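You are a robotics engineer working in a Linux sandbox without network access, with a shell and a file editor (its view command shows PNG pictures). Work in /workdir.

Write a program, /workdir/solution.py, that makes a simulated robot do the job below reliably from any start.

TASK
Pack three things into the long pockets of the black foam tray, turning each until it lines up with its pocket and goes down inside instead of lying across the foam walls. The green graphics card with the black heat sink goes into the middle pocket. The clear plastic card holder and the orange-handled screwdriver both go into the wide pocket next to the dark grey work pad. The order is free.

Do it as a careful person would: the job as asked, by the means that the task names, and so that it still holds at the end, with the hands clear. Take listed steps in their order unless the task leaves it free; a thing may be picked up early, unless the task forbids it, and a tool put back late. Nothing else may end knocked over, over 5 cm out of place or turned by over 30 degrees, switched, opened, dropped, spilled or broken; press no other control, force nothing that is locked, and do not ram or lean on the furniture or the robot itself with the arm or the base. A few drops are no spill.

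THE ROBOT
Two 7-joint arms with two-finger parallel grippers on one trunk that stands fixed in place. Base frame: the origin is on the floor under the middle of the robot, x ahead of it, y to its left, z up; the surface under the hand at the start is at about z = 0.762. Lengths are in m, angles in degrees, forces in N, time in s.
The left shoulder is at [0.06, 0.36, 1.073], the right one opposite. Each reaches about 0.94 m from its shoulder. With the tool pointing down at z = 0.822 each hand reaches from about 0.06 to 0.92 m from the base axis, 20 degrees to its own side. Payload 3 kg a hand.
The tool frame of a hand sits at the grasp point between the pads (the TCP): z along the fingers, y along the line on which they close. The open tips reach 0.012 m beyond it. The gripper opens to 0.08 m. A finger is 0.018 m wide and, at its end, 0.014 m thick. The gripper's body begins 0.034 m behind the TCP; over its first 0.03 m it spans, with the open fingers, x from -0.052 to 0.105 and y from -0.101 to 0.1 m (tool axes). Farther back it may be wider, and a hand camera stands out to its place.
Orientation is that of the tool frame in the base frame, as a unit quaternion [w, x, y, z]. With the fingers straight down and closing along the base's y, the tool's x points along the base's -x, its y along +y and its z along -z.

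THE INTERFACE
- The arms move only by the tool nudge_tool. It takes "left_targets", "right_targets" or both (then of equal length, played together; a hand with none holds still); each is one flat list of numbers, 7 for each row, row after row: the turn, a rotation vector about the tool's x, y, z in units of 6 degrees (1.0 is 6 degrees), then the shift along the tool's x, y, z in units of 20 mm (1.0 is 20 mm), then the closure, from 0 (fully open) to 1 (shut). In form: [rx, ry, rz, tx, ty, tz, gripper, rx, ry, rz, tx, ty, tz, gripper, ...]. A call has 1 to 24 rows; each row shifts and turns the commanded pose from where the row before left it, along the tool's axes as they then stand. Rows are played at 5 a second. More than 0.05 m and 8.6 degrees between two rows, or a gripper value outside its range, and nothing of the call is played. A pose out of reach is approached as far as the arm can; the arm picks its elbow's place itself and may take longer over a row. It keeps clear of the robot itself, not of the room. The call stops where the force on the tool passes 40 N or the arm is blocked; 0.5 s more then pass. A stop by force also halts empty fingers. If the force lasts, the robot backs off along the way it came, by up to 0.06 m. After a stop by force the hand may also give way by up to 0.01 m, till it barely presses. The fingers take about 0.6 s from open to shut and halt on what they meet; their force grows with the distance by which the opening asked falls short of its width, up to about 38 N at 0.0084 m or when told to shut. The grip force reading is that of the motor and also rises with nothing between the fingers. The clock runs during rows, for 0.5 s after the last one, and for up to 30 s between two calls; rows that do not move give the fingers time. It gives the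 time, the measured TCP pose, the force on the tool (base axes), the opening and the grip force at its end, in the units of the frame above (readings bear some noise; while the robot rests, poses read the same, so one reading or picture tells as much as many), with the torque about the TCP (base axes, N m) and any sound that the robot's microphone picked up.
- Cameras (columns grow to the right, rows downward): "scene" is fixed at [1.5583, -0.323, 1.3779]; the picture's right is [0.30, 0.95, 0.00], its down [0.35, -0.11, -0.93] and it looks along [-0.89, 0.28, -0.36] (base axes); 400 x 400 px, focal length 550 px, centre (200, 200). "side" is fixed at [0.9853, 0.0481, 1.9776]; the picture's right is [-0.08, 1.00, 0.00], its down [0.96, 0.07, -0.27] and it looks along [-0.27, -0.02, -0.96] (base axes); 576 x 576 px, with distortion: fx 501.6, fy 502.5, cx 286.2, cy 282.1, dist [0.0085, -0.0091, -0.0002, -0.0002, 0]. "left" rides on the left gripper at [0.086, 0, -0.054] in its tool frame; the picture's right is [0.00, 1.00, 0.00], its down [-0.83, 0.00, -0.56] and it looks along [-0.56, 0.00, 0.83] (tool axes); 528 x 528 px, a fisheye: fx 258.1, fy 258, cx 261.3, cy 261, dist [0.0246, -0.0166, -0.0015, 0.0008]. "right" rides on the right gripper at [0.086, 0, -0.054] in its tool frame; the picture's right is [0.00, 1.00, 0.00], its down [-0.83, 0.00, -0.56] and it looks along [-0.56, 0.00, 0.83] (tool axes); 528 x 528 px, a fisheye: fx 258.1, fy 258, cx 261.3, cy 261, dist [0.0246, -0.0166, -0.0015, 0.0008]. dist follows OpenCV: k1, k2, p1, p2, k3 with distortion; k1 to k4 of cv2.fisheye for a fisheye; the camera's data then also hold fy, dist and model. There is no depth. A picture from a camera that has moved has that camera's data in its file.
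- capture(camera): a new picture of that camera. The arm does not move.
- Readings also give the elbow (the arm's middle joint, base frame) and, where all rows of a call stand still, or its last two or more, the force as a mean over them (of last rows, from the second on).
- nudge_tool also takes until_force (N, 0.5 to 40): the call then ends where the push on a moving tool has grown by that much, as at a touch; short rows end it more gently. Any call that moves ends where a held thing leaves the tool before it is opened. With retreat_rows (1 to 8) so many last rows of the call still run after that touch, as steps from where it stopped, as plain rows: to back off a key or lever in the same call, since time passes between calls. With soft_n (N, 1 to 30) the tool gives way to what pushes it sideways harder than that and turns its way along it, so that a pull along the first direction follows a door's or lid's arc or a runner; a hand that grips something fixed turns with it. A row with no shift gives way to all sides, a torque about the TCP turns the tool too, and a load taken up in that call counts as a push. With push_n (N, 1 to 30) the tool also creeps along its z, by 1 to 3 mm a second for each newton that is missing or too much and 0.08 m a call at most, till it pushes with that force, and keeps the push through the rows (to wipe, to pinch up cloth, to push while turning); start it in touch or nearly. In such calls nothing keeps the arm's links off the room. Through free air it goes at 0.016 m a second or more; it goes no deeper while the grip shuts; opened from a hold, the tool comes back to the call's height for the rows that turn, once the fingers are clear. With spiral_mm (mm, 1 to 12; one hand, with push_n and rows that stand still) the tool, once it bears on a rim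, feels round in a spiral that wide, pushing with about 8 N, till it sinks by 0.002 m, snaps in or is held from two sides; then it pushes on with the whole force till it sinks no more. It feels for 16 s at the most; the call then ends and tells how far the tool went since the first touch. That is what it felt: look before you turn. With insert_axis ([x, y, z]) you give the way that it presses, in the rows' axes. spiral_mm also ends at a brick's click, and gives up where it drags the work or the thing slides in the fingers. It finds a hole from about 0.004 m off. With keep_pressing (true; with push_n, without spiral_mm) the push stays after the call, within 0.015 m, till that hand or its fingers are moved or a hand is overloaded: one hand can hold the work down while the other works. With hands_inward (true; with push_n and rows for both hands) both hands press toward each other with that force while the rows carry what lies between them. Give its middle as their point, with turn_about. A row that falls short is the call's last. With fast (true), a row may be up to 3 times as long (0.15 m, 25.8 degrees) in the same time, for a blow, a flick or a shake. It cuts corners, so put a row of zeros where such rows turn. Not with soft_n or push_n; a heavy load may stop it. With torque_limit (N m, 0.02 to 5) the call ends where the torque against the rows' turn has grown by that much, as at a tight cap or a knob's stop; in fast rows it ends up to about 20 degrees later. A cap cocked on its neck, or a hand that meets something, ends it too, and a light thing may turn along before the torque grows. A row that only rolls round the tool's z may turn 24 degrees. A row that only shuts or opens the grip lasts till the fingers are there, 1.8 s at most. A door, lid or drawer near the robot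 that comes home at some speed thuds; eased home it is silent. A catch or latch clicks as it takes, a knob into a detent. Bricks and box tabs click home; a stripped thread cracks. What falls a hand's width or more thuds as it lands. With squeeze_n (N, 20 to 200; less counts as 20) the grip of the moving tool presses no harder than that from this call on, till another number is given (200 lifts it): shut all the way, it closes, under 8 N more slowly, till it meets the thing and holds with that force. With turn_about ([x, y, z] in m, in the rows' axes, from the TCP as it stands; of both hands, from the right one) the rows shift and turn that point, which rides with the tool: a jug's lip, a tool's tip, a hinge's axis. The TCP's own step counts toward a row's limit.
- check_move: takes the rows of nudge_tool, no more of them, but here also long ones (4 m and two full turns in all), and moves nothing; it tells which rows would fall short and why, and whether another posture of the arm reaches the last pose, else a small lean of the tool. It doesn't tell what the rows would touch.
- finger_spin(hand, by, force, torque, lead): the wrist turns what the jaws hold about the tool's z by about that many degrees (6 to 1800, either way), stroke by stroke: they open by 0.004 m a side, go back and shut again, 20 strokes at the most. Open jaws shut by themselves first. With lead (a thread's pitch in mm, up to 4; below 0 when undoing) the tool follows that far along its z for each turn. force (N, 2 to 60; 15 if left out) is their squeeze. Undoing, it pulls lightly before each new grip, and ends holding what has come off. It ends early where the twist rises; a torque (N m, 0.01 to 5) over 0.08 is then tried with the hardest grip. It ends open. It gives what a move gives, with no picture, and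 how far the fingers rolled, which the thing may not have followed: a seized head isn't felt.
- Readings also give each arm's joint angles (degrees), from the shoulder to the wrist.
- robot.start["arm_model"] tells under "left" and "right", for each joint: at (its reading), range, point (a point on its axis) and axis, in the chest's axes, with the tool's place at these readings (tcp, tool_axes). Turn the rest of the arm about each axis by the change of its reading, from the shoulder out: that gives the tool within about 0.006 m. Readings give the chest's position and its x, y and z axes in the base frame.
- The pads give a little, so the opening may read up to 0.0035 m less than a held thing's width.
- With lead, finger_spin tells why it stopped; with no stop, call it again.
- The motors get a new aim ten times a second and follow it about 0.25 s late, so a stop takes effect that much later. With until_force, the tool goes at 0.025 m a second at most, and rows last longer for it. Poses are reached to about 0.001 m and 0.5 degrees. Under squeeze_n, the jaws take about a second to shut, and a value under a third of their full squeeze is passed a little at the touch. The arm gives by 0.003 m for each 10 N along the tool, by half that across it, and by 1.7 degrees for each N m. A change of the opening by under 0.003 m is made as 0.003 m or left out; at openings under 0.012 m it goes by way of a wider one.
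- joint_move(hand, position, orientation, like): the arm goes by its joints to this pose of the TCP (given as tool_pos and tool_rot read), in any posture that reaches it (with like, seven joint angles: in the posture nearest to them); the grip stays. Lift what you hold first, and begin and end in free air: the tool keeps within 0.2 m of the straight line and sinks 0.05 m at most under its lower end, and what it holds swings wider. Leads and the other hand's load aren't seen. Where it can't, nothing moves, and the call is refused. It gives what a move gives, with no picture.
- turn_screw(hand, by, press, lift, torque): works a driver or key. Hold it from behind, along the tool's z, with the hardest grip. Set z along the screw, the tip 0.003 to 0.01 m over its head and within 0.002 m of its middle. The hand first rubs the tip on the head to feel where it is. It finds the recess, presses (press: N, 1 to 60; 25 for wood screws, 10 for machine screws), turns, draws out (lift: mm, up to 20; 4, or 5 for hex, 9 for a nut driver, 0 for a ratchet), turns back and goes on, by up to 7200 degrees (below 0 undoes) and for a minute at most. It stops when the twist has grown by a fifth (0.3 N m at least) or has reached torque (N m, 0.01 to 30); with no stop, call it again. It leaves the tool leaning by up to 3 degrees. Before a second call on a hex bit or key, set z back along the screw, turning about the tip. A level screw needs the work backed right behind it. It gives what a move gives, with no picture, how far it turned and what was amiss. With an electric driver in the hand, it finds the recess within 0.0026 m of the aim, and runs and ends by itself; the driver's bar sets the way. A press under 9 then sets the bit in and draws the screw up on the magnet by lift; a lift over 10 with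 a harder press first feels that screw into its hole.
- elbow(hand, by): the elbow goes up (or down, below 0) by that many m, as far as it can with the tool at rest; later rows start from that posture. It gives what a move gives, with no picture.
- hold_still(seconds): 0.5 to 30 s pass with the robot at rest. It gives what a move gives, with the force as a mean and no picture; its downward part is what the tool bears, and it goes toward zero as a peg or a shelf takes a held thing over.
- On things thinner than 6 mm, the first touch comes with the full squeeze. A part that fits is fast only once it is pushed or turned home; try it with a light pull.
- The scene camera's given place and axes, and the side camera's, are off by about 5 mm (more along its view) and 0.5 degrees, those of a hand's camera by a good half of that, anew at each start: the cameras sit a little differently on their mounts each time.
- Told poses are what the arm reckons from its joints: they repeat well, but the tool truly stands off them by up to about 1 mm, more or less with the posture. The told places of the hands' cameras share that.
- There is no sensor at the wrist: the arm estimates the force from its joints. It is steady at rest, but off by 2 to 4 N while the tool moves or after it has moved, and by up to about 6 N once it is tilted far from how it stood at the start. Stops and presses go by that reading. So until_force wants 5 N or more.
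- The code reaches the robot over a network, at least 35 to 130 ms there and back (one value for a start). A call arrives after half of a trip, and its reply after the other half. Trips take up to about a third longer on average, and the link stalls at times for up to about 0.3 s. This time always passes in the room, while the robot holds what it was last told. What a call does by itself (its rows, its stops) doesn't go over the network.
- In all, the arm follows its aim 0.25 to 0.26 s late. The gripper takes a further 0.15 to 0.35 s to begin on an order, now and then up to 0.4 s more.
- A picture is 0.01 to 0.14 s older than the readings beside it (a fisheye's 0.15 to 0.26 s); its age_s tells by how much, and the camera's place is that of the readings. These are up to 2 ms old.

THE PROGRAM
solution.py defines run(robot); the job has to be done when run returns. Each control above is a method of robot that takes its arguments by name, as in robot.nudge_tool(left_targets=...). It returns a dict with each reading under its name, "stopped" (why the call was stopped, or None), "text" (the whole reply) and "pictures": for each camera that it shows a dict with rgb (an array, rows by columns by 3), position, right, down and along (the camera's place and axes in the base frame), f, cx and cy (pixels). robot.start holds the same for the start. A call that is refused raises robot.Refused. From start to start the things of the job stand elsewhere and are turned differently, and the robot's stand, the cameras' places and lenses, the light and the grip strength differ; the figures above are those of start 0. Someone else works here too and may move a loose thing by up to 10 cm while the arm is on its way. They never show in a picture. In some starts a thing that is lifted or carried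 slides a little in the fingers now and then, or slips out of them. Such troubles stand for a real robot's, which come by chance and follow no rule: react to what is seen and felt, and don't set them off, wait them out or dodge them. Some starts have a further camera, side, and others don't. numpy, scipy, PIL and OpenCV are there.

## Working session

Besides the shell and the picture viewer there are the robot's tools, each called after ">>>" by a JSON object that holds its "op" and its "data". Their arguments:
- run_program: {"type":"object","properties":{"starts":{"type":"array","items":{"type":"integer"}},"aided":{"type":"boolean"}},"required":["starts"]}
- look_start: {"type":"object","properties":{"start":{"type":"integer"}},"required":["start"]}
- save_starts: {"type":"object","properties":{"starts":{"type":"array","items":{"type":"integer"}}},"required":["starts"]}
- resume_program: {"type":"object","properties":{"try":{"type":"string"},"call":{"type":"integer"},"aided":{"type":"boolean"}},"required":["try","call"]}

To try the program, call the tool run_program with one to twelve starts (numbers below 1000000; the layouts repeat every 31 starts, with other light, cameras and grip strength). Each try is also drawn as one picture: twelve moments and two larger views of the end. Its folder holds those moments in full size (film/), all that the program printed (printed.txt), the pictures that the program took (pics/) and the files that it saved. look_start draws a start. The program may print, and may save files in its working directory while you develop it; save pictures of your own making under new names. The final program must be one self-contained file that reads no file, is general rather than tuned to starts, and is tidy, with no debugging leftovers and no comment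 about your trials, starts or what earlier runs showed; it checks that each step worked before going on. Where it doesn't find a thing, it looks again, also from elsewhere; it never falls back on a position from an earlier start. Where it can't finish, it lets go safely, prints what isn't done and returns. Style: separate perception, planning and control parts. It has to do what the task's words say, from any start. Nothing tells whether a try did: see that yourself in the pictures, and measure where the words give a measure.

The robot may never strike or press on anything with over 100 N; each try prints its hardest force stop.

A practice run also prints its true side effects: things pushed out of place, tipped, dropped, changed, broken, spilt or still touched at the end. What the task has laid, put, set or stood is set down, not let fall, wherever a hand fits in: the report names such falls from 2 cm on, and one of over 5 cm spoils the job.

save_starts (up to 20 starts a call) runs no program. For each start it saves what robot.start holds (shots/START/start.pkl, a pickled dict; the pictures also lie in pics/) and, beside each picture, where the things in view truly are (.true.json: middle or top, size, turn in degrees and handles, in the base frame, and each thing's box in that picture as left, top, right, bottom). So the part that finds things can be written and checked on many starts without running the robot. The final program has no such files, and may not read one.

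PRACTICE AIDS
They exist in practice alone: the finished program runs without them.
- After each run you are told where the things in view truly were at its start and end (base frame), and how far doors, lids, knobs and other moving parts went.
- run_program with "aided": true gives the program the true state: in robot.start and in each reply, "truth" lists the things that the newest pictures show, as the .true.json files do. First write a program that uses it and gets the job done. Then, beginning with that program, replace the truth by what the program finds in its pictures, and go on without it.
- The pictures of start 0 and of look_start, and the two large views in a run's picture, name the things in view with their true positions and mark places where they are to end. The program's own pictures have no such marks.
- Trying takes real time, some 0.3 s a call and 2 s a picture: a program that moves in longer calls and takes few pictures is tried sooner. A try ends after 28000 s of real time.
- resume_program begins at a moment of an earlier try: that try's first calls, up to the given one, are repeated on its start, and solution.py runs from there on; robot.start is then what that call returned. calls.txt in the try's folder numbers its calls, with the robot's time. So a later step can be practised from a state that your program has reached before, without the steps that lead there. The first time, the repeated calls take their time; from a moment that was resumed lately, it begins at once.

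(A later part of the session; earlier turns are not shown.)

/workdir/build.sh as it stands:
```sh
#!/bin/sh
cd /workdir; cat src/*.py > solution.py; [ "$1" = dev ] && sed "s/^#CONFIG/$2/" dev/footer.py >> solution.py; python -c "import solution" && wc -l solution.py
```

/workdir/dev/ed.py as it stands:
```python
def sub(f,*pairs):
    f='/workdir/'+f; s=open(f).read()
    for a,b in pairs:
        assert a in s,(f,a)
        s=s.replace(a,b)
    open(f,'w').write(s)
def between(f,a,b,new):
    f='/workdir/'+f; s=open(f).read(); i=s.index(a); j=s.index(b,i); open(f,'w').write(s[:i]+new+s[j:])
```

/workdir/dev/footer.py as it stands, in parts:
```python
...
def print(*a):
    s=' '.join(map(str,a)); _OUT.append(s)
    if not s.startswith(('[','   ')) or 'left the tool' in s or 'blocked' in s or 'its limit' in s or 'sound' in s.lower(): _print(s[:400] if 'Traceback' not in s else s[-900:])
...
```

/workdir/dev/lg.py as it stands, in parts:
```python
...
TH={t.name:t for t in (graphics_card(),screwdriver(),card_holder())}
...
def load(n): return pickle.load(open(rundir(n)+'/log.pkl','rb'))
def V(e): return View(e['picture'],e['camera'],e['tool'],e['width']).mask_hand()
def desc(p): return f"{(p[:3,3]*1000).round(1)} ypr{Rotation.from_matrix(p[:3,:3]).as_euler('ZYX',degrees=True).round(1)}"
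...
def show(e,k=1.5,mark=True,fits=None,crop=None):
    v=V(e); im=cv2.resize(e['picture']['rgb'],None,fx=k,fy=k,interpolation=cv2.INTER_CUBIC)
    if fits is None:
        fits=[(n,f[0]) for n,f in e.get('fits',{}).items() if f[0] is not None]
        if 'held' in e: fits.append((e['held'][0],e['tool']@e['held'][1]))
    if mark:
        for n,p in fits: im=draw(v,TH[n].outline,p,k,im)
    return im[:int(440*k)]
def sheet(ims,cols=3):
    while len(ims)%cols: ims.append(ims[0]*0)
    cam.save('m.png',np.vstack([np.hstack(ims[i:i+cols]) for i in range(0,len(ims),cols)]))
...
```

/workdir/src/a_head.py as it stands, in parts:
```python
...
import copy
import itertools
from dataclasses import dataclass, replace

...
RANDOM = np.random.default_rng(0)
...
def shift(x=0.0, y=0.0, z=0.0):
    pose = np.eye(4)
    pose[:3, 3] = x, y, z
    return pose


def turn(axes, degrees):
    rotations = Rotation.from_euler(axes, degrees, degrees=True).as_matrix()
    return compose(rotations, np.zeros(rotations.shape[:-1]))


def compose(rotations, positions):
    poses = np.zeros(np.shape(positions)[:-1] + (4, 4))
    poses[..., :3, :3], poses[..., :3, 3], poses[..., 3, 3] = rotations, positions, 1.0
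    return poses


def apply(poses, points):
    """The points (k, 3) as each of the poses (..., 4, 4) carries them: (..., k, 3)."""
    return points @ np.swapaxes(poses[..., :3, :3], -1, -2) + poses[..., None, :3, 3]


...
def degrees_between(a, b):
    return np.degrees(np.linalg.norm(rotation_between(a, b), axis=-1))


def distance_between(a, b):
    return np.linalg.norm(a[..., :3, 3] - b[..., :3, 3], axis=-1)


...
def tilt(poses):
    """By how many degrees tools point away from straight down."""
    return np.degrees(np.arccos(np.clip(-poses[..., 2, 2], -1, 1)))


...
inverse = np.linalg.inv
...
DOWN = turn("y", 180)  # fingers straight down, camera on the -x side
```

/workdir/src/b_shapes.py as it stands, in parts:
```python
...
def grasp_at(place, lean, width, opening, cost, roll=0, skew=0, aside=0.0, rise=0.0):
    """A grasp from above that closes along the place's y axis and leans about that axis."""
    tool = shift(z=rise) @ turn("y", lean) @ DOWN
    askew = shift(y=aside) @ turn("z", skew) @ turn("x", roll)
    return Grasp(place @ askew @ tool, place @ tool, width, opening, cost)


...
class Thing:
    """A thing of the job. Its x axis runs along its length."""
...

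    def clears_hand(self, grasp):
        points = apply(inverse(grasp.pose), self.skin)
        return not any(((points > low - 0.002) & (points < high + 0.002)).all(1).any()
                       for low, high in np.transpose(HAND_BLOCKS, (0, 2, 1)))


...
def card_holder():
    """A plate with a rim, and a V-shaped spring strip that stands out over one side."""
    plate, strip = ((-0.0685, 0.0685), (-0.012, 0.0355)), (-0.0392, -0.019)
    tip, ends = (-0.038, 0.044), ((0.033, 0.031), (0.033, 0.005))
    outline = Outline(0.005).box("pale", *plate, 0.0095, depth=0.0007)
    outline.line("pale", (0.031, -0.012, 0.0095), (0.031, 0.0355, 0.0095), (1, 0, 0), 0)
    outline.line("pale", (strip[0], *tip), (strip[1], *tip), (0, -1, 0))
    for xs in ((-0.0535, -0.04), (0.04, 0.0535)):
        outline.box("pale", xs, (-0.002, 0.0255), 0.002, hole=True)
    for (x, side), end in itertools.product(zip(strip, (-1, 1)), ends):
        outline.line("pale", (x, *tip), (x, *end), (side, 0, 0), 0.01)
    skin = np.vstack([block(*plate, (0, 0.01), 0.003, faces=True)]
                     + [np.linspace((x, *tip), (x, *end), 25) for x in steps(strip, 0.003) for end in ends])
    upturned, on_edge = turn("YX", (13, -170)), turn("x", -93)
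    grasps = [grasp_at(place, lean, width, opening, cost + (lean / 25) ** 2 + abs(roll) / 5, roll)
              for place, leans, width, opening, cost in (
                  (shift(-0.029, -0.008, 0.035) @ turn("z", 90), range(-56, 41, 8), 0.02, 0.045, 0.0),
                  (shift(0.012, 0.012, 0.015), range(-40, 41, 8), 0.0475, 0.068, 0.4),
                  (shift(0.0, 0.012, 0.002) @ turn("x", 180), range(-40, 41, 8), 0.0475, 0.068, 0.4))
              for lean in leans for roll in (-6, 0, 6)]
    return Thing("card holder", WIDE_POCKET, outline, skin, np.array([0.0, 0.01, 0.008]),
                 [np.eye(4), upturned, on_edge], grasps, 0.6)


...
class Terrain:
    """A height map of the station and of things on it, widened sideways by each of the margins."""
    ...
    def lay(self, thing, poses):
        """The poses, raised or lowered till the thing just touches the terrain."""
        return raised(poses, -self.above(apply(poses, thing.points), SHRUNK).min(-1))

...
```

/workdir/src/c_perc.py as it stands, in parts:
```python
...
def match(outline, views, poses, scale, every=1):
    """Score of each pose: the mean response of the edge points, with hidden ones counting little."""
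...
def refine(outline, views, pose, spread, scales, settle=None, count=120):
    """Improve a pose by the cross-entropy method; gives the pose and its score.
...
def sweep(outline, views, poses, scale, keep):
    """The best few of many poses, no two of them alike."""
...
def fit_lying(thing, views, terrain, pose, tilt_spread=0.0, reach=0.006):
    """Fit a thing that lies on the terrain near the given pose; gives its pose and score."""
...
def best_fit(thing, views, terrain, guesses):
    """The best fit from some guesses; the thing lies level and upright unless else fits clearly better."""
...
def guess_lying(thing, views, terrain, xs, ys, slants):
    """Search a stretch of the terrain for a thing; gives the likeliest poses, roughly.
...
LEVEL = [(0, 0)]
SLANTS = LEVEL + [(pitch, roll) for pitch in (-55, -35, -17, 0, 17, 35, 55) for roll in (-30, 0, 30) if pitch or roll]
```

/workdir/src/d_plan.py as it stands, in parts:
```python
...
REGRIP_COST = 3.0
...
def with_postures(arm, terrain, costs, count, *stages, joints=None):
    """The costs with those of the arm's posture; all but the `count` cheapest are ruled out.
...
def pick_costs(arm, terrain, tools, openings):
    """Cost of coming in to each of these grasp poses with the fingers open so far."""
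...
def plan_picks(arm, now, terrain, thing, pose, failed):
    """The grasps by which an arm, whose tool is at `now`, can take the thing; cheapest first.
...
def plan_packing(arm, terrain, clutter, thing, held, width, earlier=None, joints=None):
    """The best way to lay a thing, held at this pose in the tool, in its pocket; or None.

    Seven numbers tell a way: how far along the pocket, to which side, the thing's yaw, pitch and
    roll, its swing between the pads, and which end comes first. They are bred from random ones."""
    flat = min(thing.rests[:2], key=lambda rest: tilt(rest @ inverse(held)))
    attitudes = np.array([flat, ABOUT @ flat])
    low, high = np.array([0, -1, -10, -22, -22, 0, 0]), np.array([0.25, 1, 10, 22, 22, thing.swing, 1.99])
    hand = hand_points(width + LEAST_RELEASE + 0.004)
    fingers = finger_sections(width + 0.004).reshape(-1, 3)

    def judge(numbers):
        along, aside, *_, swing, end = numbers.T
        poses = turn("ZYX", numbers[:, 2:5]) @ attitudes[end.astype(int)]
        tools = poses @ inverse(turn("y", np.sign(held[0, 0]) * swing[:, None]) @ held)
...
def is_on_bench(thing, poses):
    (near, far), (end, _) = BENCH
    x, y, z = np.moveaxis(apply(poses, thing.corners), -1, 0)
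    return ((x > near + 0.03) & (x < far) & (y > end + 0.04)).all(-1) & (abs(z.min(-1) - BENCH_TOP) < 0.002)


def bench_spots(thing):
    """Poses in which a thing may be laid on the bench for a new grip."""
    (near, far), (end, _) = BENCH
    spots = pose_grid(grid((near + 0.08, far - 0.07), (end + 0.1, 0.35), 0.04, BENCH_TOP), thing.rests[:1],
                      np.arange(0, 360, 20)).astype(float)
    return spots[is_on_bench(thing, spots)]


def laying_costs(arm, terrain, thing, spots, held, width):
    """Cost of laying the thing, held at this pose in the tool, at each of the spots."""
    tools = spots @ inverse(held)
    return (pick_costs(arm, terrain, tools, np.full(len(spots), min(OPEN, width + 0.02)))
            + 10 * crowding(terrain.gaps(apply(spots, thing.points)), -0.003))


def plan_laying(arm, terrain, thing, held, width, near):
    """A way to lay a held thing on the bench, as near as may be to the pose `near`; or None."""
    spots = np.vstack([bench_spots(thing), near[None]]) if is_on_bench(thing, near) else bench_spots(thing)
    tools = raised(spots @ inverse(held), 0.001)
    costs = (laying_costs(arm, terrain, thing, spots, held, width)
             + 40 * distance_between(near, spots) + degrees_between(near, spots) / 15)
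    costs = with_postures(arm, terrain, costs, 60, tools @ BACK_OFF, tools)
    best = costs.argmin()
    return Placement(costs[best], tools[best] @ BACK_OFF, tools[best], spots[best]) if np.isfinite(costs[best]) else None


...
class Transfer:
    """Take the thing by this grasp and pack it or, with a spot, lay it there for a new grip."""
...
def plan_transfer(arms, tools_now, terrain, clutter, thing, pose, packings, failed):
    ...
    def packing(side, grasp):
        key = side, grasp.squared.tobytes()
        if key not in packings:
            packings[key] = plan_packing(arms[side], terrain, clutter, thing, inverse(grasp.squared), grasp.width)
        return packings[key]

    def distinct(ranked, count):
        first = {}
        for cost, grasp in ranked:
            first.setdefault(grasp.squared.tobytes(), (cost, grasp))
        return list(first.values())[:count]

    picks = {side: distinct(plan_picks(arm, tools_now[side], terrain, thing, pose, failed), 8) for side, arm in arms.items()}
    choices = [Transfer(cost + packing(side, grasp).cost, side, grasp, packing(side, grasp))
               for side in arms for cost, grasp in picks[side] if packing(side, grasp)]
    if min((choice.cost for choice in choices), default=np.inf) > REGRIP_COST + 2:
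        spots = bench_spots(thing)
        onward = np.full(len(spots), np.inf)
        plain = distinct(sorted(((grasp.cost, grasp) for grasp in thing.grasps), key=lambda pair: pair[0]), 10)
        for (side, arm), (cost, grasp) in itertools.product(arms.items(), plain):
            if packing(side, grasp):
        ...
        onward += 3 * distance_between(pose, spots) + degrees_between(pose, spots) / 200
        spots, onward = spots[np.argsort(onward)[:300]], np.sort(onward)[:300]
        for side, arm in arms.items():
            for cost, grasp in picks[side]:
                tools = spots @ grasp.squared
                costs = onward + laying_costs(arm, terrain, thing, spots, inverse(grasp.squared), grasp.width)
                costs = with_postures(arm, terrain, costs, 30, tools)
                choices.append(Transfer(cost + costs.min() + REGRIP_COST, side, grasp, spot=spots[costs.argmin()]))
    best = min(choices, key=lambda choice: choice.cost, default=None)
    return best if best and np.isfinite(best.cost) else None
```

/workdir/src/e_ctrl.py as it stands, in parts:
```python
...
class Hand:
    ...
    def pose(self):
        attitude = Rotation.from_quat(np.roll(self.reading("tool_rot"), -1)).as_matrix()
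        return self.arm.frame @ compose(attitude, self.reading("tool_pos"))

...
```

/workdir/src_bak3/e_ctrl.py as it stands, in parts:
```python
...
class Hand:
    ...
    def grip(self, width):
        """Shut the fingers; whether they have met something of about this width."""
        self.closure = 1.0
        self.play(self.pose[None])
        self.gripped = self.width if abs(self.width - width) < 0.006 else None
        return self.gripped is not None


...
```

```bash
cd /workdir; grep "sight: card holder True" runs/015_start7/trace.txt | tail -3 | cut -c1-200; grep "sight: card holder True" runs/015_start3/trace.txt | tail -4 | cut -c1-260; cd dev; python - <<'E'
from lg import *
for r in ('15.3','15.7'):
    L=load(r); print(len(L),[x for x in L[-1]['truth'] if 'holder' in x['name']])
E
python lg.py 15.3:15n,16n,17n 15.7:10n,12,13
```

```text
[565s c177] sight: card holder True [-103.9, 133.7, 800.3] ypr[72.9, 10.4, -153.6] [0.38, 0.4, 0.4, 0.42, 0.38, 0.37, 0.38, 0.45, 0.38, 0.43, 0.42, 0.33, 0.43, 0.41, 0.43, 0.53, 0.54] (1.1)
[575s c180] sight: card holder True [-105.9, 135.5, 803.6] ypr[74.5, 13.0, -170.0] [0.46, 0.46, 0.46, 0.28, 0.29, 0.28, 0.72, 0.72, 0.72, 0.33, 0.37, 0.32, 0.74, 0.74, 0.72, 0.74, 0.74] (1.0)
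[583s c183] sight: card holder True [-105.7, 136.1, 803.6] ypr[73.1, 13.0, -170.0] [0.51, 0.36, 0.38, 0.35, 0.29, 0.39, 0.78, 0.78, 0.78, 0.4, 0.4, 0.3, 0.82, 0.82, 0.78, 0.82] (1.1)
[189s c76] sight: card holder True [-101.5, -37.7, 763.1] ypr[-89.1, -0.7, -0.4] [0.89, 0.64, 0.89, 0.88, 0.89, 0.89, 0.38, 0.44, 0.34, 0.46, 0.45, 0.3, 0.89, 0.89, 0.52, 0.89] (0.9)
[196s c79] sight: card holder True [-101.8, -38.7, 762.0] ypr[-89.6, 0.0, 0.0] [0.87, 0.54, 0.38, 0.42, 0.87, 0.38, 0.34, 0.34, 0.25, 0.33, 0.34, 0.31, 0.87, 0.87, 0.87, 0.87] (1.1)
[330s c127] sight: card holder True [15.6, -9.4, 843.9] ypr[-144.9, -24.0, -5.4] [0.33, 0.39, 0.31, 0.34, 0.3, 0.32, 0.34, 0.32, 0.35, 0.34, 0.34, 0.33, 0.45, 0.36, 0.39, 0.45, 0.46] (2.2)
[363s c137] sight: card holder True [29.7, -9.0, 855.6] ypr[-170.9, 0.0, 0.0] [0.5, 0.46, 0.39, 0.41, 0.41, 0.42, 0.42, 0.32, 0.44, 0.43, 0.37, 0.44, 0.57, 0.53, 0.51, 0.57, 0.43] (2.6)
52 [{'name': 'clear card holder', 'centre': [0.709, -0.083, 0.866], 'size': [0.074, 0.14, 0.044], 'yaw': 75.0, 'tilt': 71, 'foot_top_z': [0.785, 0.948]}]
52 [{'name': 'clear card holder', 'centre': [0.675, 0.012, 0.778], 'size': [0.074, 0.14, 0.044], 'yaw': 112.0, 'tilt': 155, 'foot_top_z': [0.73, 0.827]}]
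```

View /workdir/dev/m.png

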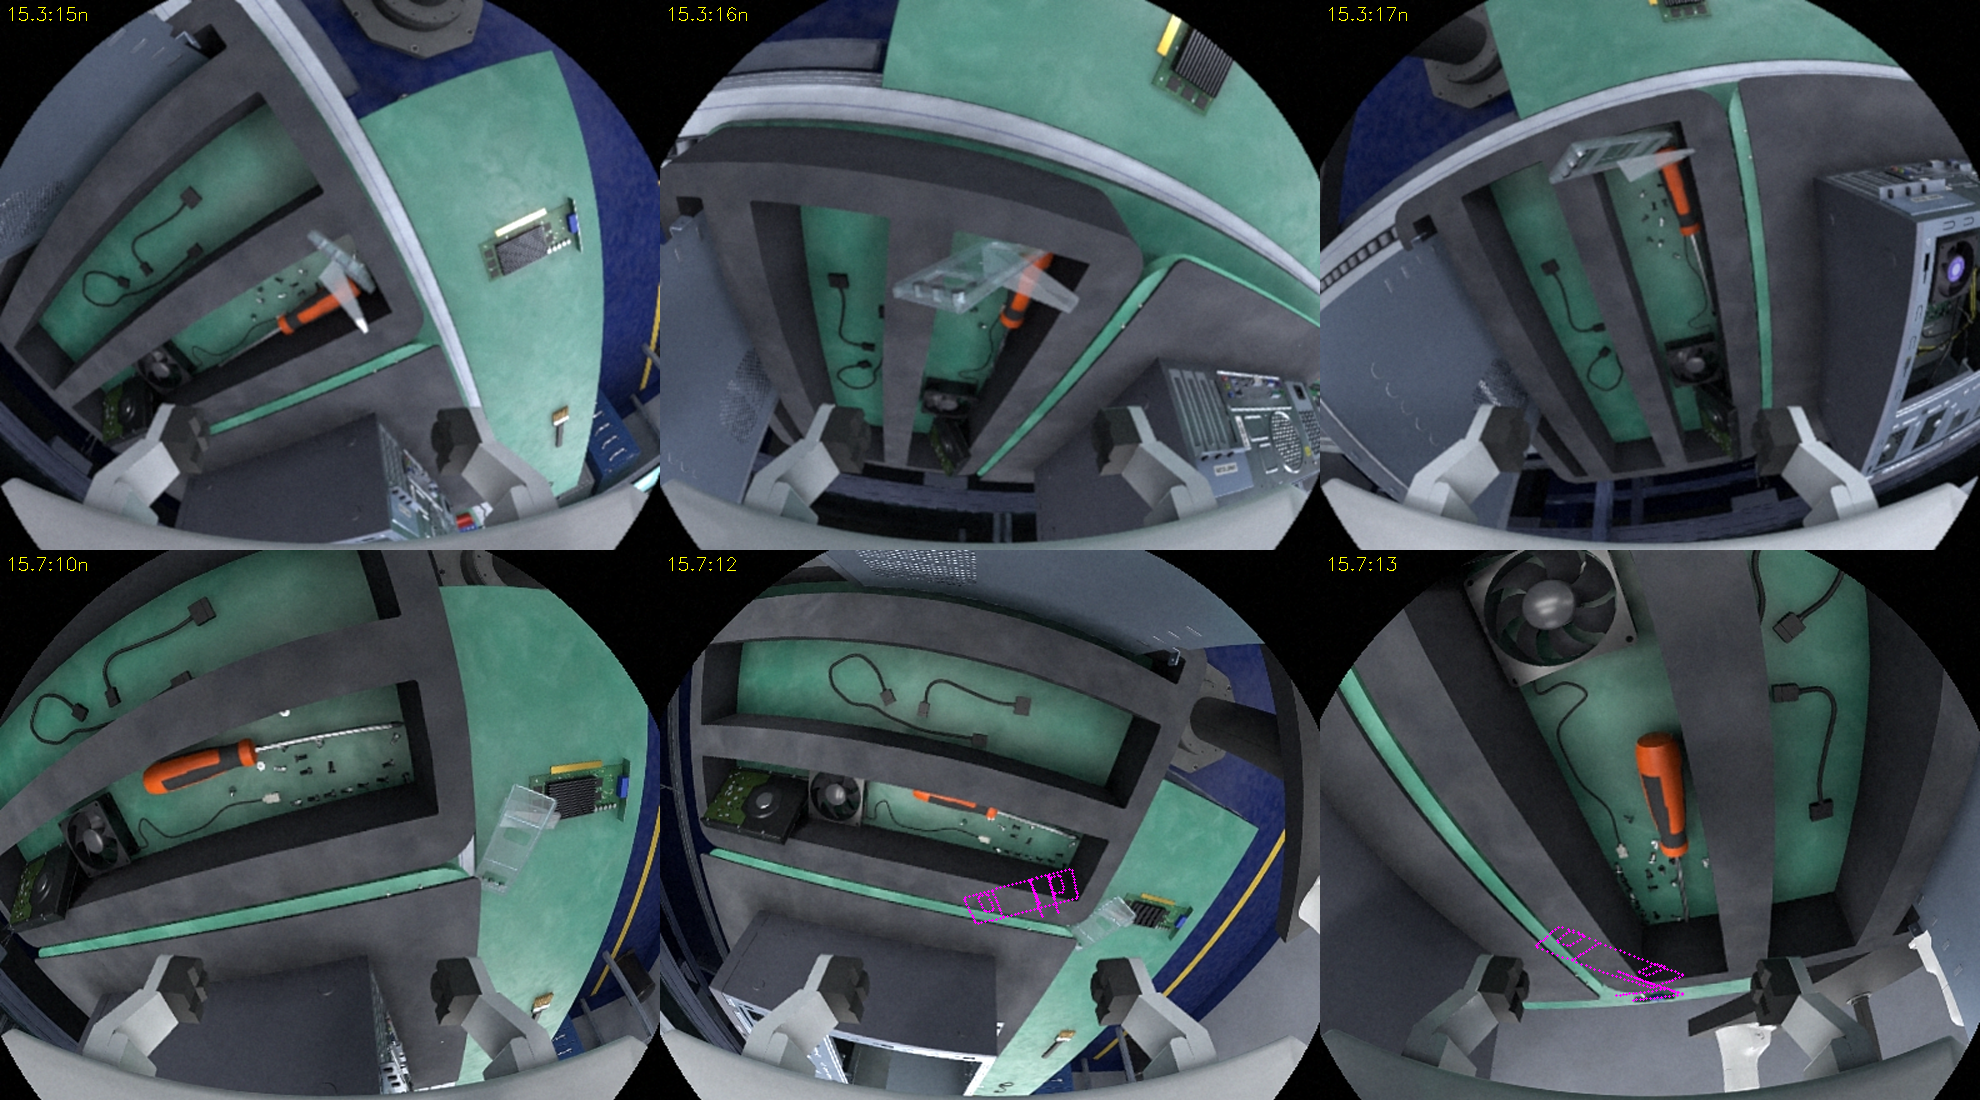

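```bash
cd /workdir && ./build.sh dev >/dev/null; cd dev; cat t1.py | head -30; cat > s1.py <<'E'
from lg import *
import time
L=load('15.3'); th=TH['card holder']
SL=LEVEL+[(p,r) for p in (-75,-55,-35,-17,0,17,35,55,75) for r in (-30,0,30) if p or r]
ims=[]
for i in (15,16,17,19):
    e=L[i]; v=V(e); terr=Terrain([(TH['screwdriver'],e['poses']['screwdriver'])]); t=time.time()
    g=guess_lying(th,[v],terr,(-.1,.18),(-.16,.12),SL)
    fits=[fit_lying(th,[v],terr,p,9) for p in g]
    fits.sort(key=lambda f:-f[1])
    print(i,round(time.time()-t,1))
    for f in fits[:3]: print('  ',desc(f[0]),round(f[1],2))
    b=best_fit(th,[v],terr,g); print('  best',desc(b[0]),round(b[1],2))
    ims.append(show(e,1.25,fits=[('card holder',fits[0][0])]))
sheet(ims,2)
E
python s1.py
```

```text
import pickle,time,sys
import glob
exec(compile(''.join(open(f).read() for f in sorted(glob.glob('/workdir/src/*.py'))),'all','exec'))
from summ import truth
from base import q2R
def mkview(P,r,h,fix=np.eye(4),mask=True):
    tool=compose(q2R(r[h+'_tool_rot']),r[h+'_tool_pos']); R=Rotation.from_matrix(np.array([P['right'],P['down'],P['along']]).T).as_matrix()
    cam=compose(R,P['position']); cam=tool@fix@inverse(tool)@cam
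    v=View(P,cam,tool,r[h+'_width']); return v.mask_hand() if mask else v
def station(s):
    t=truth(s)['foam tray screw pocket']; return shift(*t['top'][:2])@turn('z',t['yaw']+90)@shift(-.2685)
def draw(v,o,pose,k=2,im=None):
    if im is None:
        im=v.picture['rgb'].copy(); im[v.clear==0]//=2; im=cv2.resize(im,None,fx=k,fy=k,interpolation=cv2.INTER_CUBIC)
    seen=inverse(v.camera)@pose
    if o.round_about_x:
        a,r=seen[:3,0],seen[:3,3]; s=np.cross(a,r)*np.sign(a@r); s/=np.linalg.norm(s); seen[:3,1]=s; seen[:3,2]=np.cross(a,s)
    for u in v.pixels(apply(seen,o.points)): cv2.circle(im,(int((u[0]+.5)*k),int((u[1]+.5)*k)),1,(255,0,255),-1)
    return im
def calib(vs):
    return refine(fingers_outline(),vs,np.eye(4),(.003,.003,.003,0,0,0),(.003,.002,.001,.0006))
def toolview(P,r,h):
    v=mkview(P,r,h,mask=False); v.camera=inverse(v.tool)@v.camera; v.tool=np.eye(4); return v
15 5.4
   [ 77.9   7.3 789.1] ypr[-5.7 -7.5 -5.1] 0.59
   [-12.1  56.9 857.3] ypr[ 1.  -0.5 18.6] 0.53
   [-13.5  69.3 881.9] ypr[   0.9   -0.5 -150.4] 0.53
  best [-69.3 -96.  855.6] ypr[-179.1    0.     0. ] 0.48
16 4.9
   [-39.1  11.6 852.9] ypr[ -3.2 -10.1   2.2] 0.49
   [ -37.7 -150.6  852.1] ypr[  4.  -19.7  -6.5] 0.48
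   [ -37.7 -151.1  852.5] ypr[  4.1 -20.1  -6.5] 0.48
  best [ -37.6 -128.9  854. ] ypr[  4.  -20.7  15. ] 0.51
17 5.9
   [ 69.3  26.9 830.3] ypr[  2.6  -1.  164.4] 0.54
   [ -67.4 -120.6  853.4] ypr[177.5   6.1  -5.4] 0.5
   [-65.4  94.2 894.9] ypr[-170.1   -1.6  -93.1] 0.5
  best [ -64.3 -126.6  855.6] ypr[170.3   0.    0. ] 0.5
19 3.8
   [ 31.5 -25.8 852. ] ypr[ 13.7  30.2 -20.6] 0.48
   [ 29.7 -12.6 840.5] ypr[31.3 20.4 14.4] 0.47
   [ 57.5  33.2 837.6] ypr[ 97.4 -42.7  29.9] 0.47
  best [144.5  36.9 843.4] ypr[-91.4  56.3 -17.7] 0.51
```

View /workdir/dev/m.png

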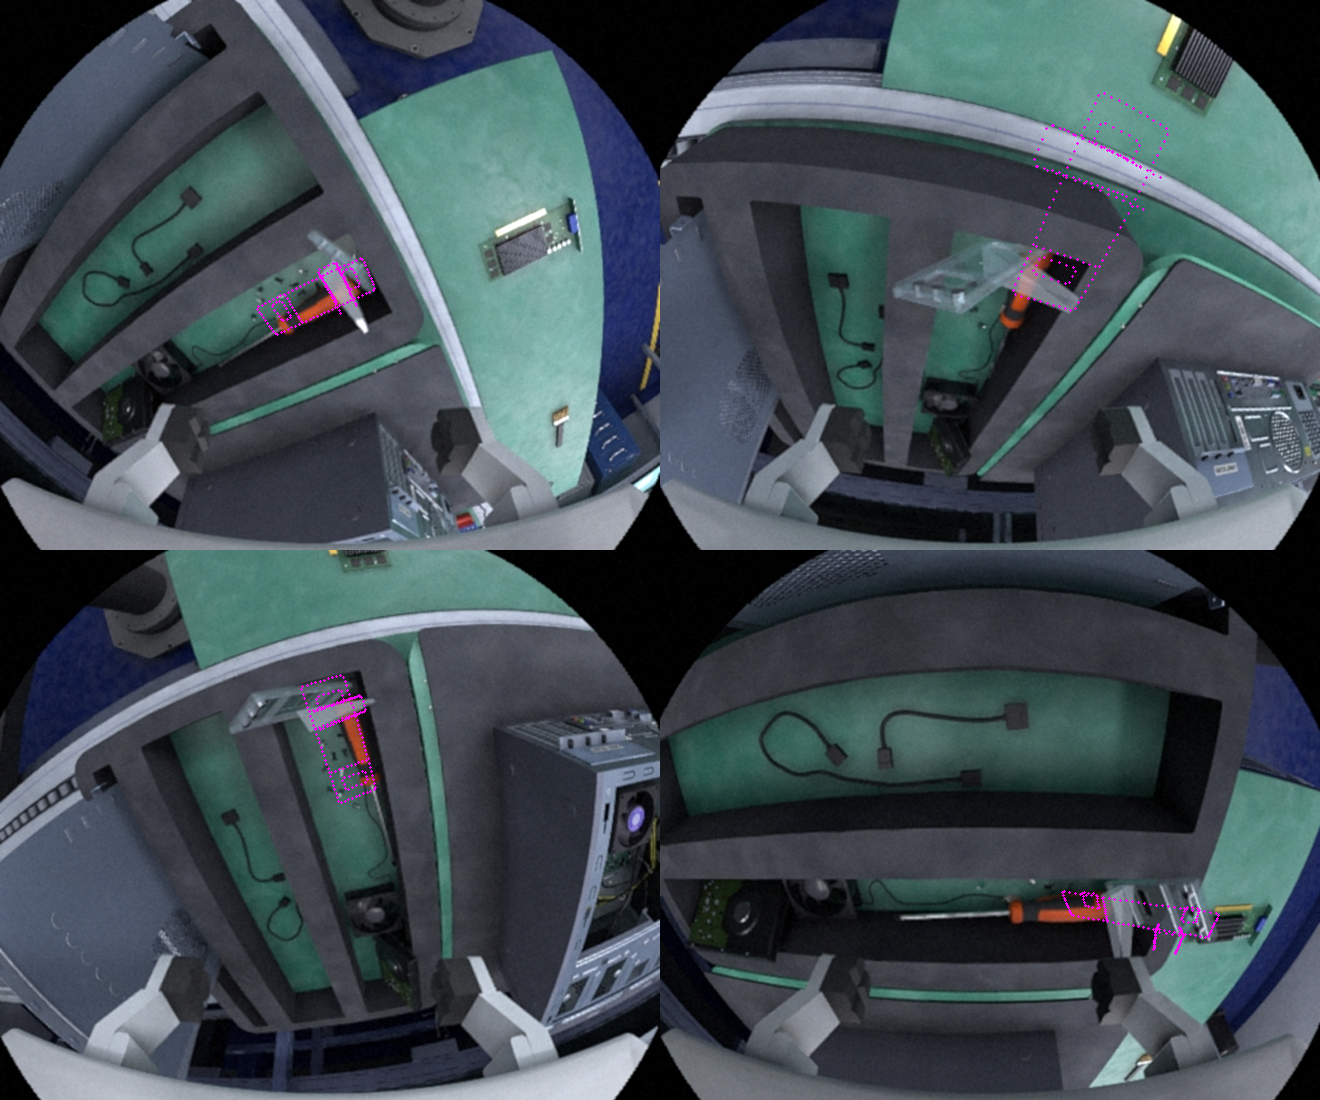

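```bash
cd /workdir/dev; cat > s2.py <<'E'
from lg import *
import time
L=load('15.3'); th=TH['card holder']
SL=LEVEL+[(p,r) for p in (-75,-55,-35,-17,0,17,35,55,75) for r in (-30,0,30) if p or r]
terr=Terrain([(TH['screwdriver'],L[15]['poses']['screwdriver'])])
for ids in ((15,16),(15,16,17)):
  for sl in (SLANTS,SL):
    vs=[V(L[i]) for i in ids]; t=time.time()
    g=guess_lying(th,vs,terr,(-.1,.18),(-.16,.12),sl)
    fits=[fit_lying(th,vs,terr,p,9) for p in g]
    fits.sort(key=lambda f:-f[1])
    print(ids,round(time.time()-t,1))
    for f in fits[:3]: print('  ',desc(f[0]),round(f[1],2),[round(float(match(th.outline,[v],f[0][None],.002)[0]),2) for v in vs])
    b=best_fit(th,vs,terr,g); print('  best',desc(b[0]),round(b[1],2))
# free search
vs=[V(L[i]) for i in (15,16,17)]
c=apply(L[15]['frame'],np.array([[.709,-.083,.866]]))[0]; print(c)
R=Rotation.random(60000,random_state=1).as_matrix(); mid=np.array([0,-.001,.022])
P=compose(R,c-R@mid+RANDOM.normal(0,.003,(len(R),3)))
g=sweep(th.outline,vs,P,.005,8)
fits=sorted((refine(th.outline,vs,p,(.005,.005,.005,8,8,8),(.005,.003,.002,.0015)) for p in g),key=lambda f:-f[1])
for f in fits[:3]: print('  ',desc(f[0]),round(f[1],2),[round(float(match(th.outline,[v],f[0][None],.002)[0]),2) for v in vs], desc(terr.lay(th,f[0])))
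sheet([show(L[i],1.25,fits=[('card holder',fits[0][0])]) for i in (15,16,17,19)],2)
E
python s2.py
```

```text
(15, 16) 8.1
   [  3.   53.1 878. ] ypr[158.2  20.2 165.3] 0.33 [0.34, 0.39]
   [ 21.9  28.2 866.8] ypr[-90.4  42.1 -61.4] 0.32 [0.29, 0.4]
   [ 22.2  29.  866. ] ypr[-89.8  41.8 -60.3] 0.32 [0.3, 0.39]
  best [-12.5  96.8 857.5] ypr[1.1 0.  0. ] 0.3
(15, 16) 9.6
   [  3.1  53.  878.2] ypr[158.6  20.  165.5] 0.33 [0.34, 0.39]
   [ 20.9  25.1 869.9] ypr[-89.9  41.4 -64. ] 0.33 [0.3, 0.42]
   [ 22.2  28.7 865.9] ypr[-89.8  42.3 -60.8] 0.32 [0.29, 0.4]
  best [-12.5  96.7 857.5] ypr[1.2 0.  0. ] 0.3
(15, 16, 17) 10.5
   [ -65.7 -121.6  856.2] ypr[175.2   5.6  -9.7] 0.28 [0.35, 0.12, 0.44]
   [ -16.4 -137.7  856.6] ypr[-1.7  7.8  1.4] 0.28 [0.35, 0.27, 0.3]
   [-11.5  -1.1 867.2] ypr[  -0.3    1.6 -179.2] 0.26 [0.33, 0.06, 0.33]
  best [ -11.9 -138.4  855.6] ypr[1.2 0.  0. ] 0.24
(15, 16, 17) 13.5
   [ -16.7 -137.2  857.7] ypr[-2.2  8.6  2.6] 0.27 [0.34, 0.28, 0.31]
   [-11.5  -0.8 867.6] ypr[  -0.     1.4 -178.5] 0.26 [0.33, 0.07, 0.33]
   [ -13.8 -115.9  858.9] ypr[0.3 3.6 3.3] 0.26 [0.36, 0.25, 0.24]
  best [-11.5 -80.1 855.6] ypr[1.2 0.  0. ] 0.24
[ 0.03 -0.01  0.87]
   [ 17.1 -12.2 871. ] ypr[-56.1 -56.5 -97.8] 0.26 [0.37, 0.35, 0.12] [ 17.1 -12.2 911. ] ypr[-56.1 -56.5 -97.8]
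   [ 41.4   4.8 854.7] ypr[ 98.2   6.5 -59.3] 0.21 [0.27, 0.13, 0.28] [ 41.4   4.8 893.7] ypr[ 98.2   6.5 -59.3]
   [ 15.6 -10.9 861.5] ypr[-73.    2.7 -17.1] 0.2 [0.14, 0.32, 0.21] [ 15.6 -10.9 869.3] ypr[-73.    2.7 -17.1]
```

View /workdir/dev/m.png

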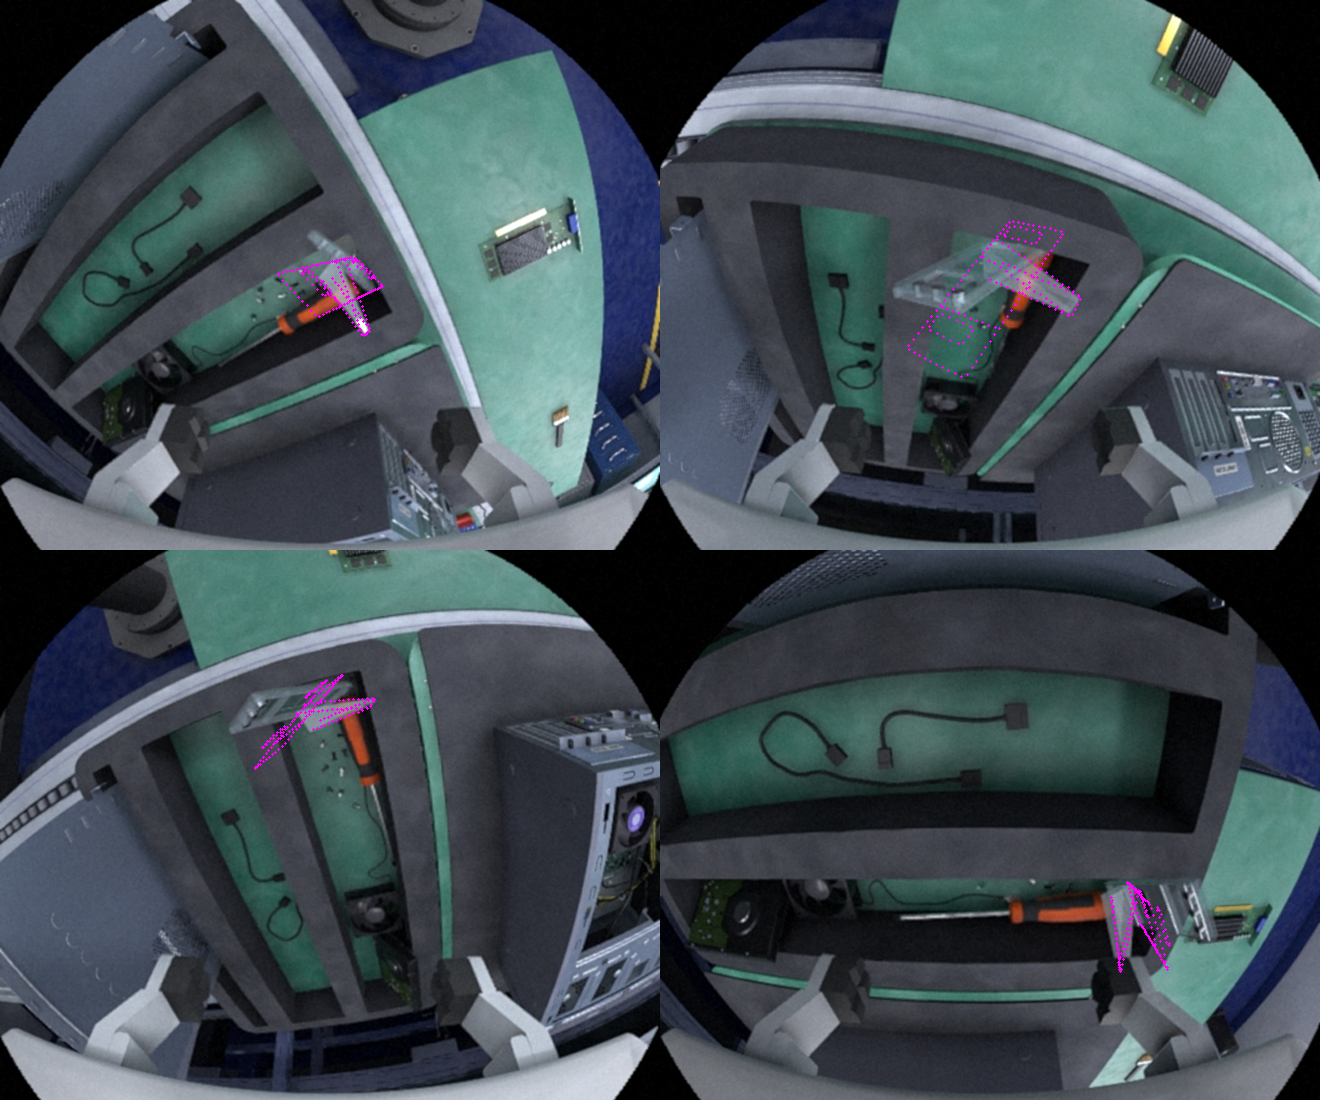

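```bash
cd /workdir/dev && cp -r ../src ../src_bak4 && python - <<'E'
from ed import *
between('src/b_shapes.py','    grasps = [grasp_at(place, lean, width, opening, cost + (lean / 25) ** 2 + abs(roll) / 5, roll)','    return Thing("card holder"','''    by_strip, by_plate, over = (0.02, 0.045), (0.0475, 0.068), turn("x", 180)
    ways = [(shift(-0.029, -0.008, 0.035) @ turn("z", 90), range(-56, 41, 8), by_strip, 0.0),
            (shift(0.012, 0.012, 0.015), range(-40, 41, 8), by_plate, 0.4),
            (shift(0.0, 0.012, 0.002) @ over, range(-40, 41, 8), by_plate, 0.4),
            (shift(-0.029, -0.018, 0.036) @ turn("ZY", (90, -90)), range(-32, 33, 16), by_strip, 1.0),
            (shift(-0.029, -0.026, 0.0305) @ turn("ZY", (90, -165)), range(-8, 33, 8), (0.02, 0.038), 2.0)]
    for end, side in itertools.product((-1, 1), (np.eye(4), over)):
        ways.append((shift(0.055 * end, 0.012, 0.005) @ side @ turn("y", 40 * end), (-25, 0, 25), by_plate, 4.0))
    grasps = [grasp_at(place, lean, *jaws, cost + (lean / 25) ** 2 + (roll / 5.5) ** 2, roll)
              for place, leans, jaws, cost in ways for lean in leans for roll in (-13, -6, 0, 6, 13)]
''')
sub('src/b_shapes.py',('''    def clears_hand(self, grasp):''','''    def rest_for(self, held):
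        """The flat rest in which the thing is best laid down when it is held at this pose in the tool."""
        return min(range(len(self.rests[:2])), key=lambda number: tilt(self.rests[number] @ inverse(held)))

    def clears_hand(self, grasp):'''))
sub('src/d_plan.py',("    flat = min(thing.rests[:2], key=lambda rest: tilt(rest @ inverse(held)))\n","    flat = thing.rests[thing.rest_for(held)]\n"),
('''def bench_spots(thing):
    """Poses in which a thing may be laid on the bench for a new grip."""''','''def bench_spots(thing, rest):
    """Poses in which a thing may be laid on the bench for a new grip, all in the rest with this number."""'''),
("BENCH_TOP), thing.rests[:1],","BENCH_TOP), [thing.rests[rest]],"),
('''    spots = np.vstack([bench_spots(thing), near[None]]) if is_on_bench(thing, near) else bench_spots(thing)
''','''    spots = bench_spots(thing, thing.rest_for(held))
    if is_on_bench(thing, near):
        spots = np.vstack([spots, near[None]])
'''))
between('src/d_plan.py','    picks = {side: distinct(','    best = min(choices, key=lambda choice: choice.cost, default=None)','''    @functools.cache
    def promising_spots(rest):
        """The best spots on the bench, each with the cost of getting there and of packing from there."""
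        spots = bench_spots(thing, rest)
        costs = np.full(len(spots), np.inf)
        grasps = sorted((grasp for grasp in thing.grasps if thing.rest_for(inverse(grasp.squared)) == rest),
                        key=lambda grasp: grasp.cost)
        for side, (cost, grasp) in itertools.product(arms, distinct([(grasp.cost, grasp) for grasp in grasps], 10)):
            if packing(side, grasp):
                costs = np.minimum(costs, cost + packing(side, grasp).cost + pick_costs(
                    arms[side], terrain, spots @ grasp.pose, np.full(len(spots), grasp.opening)))
        costs += 3 * distance_between(pose, spots) + degrees_between(pose, spots) / 200
        best = np.argsort(costs)[:300]
        return spots[best], costs[best]

    picks = [(side, *pick) for side, arm in arms.items()
             for pick in distinct(plan_picks(arm, tools_now[side], terrain, thing, pose, failed), 8)]
    choices = [Transfer(cost + packing(side, grasp).cost, side, grasp, packing(side, grasp))
               for side, cost, grasp in picks if packing(side, grasp)]
    if min((choice.cost for choice in choices), default=np.inf) > REGRIP_COST + 2:
        for side, cost, grasp in picks:
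            held = inverse(grasp.squared)
            spots, onward = promising_spots(thing.rest_for(held))
            costs = onward + laying_costs(arms[side], terrain, thing, spots, held, grasp.width)
            costs = with_postures(arms[side], terrain, costs, 30, spots @ grasp.squared)
            choices.append(Transfer(cost + costs.min() + REGRIP_COST, side, grasp, spot=spots[costs.argmin()]))
''')
sub('src/a_head.py',("import itertools\n","import functools\nimport itertools\n"))
E
cat > s3.py <<'E'
from lg import *
import time
th=TH['card holder']; print(len(th.grasps))
# fingers against the thing itself, on the way in
from collections import Counter
bad=Counter()
for g in th.grasps[::2]:
    p=apply(inverse(g.pose),th.skin); w=g.opening/2
    inside=(abs(p[:,0])<.0105)&(abs(p[:,1])>w-.001)&(abs(p[:,1])<w+.026)&(p[:,2]<.0135)
    q=apply(inverse(g.squared),th.skin)
    between=(abs(q[:,0])<.009)&(q[:,2]<.012)&(q[:,2]>-.006)&(abs(q[:,1])<g.opening/2)
    wd=np.ptp(q[between,1]) if between.any() else 0
    if inside.any() or abs(wd-g.width)>.003: print(desc(g.pose@inverse(DOWN)),inside.sum(),round(wd,4),g.width,round(g.cost,1))
E
python s3.py
```

```text
528
[-29.  -8.  35.] ypr[108.4 -53.9 -22.4] 1 0.0202 0.02 10.6
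[-29.  -8.  35.] ypr[ 71.6 -53.9  22.4] 3 0.0202 0.02 10.6
[-29.  -8.  35.] ypr[104.  -46.4 -19. ] 1 0.0202 0.02 9.3
[-29.  -8.  35.] ypr[ 76.  -46.4  19. ] 4 0.0202 0.02 9.3
[-29.  -8.  35.] ypr[100.7 -38.8 -16.8] 1 0.0202 0.02 8.1
[-29.  -8.  35.] ypr[ 79.3 -38.8  16.8] 4 0.0202 0.02 8.1
[-29.  -8.  35.] ypr[ 98.  -31.1 -15.2] 2 0.0202 0.02 7.2
[-29.  -8.  35.] ypr[ 82.  -31.1  15.2] 5 0.0202 0.02 7.2
[-29.  -8.  35.] ypr[ 95.7 -23.3 -14.2] 2 0.0202 0.02 6.5
[-29.  -8.  35.] ypr[ 84.3 -23.3  14.2] 6 0.0202 0.02 6.5
[-29.  -8.  35.] ypr[ 86.3 -15.6  13.5] 2 0.0202 0.02 6.0
[-29.  -8.  35.] ypr[91.8  7.8 13.1] 1 0.0202 0.02 5.7
[-29.  -8.  35.] ypr[93.7 15.6 13.5] 3 0.0202 0.02 6.0
[-29.  -8.  35.] ypr[ 84.3  23.3 -14.2] 1 0.0202 0.02 6.5
[-29.  -8.  35.] ypr[95.7 23.3 14.2] 3 0.0202 0.02 6.5
[-29.  -8.  35.] ypr[ 82.   31.1 -15.2] 2 0.0202 0.02 7.2
[-29.  -8.  35.] ypr[98.  31.1 15.2] 6 0.0202 0.02 7.2
[-29.  -8.  35.] ypr[ 79.3  38.8 -16.8] 2 0.0202 0.02 8.1
[-29.  -8.  35.] ypr[100.7  38.8  16.8] 4 0.0202 0.02 8.1
```

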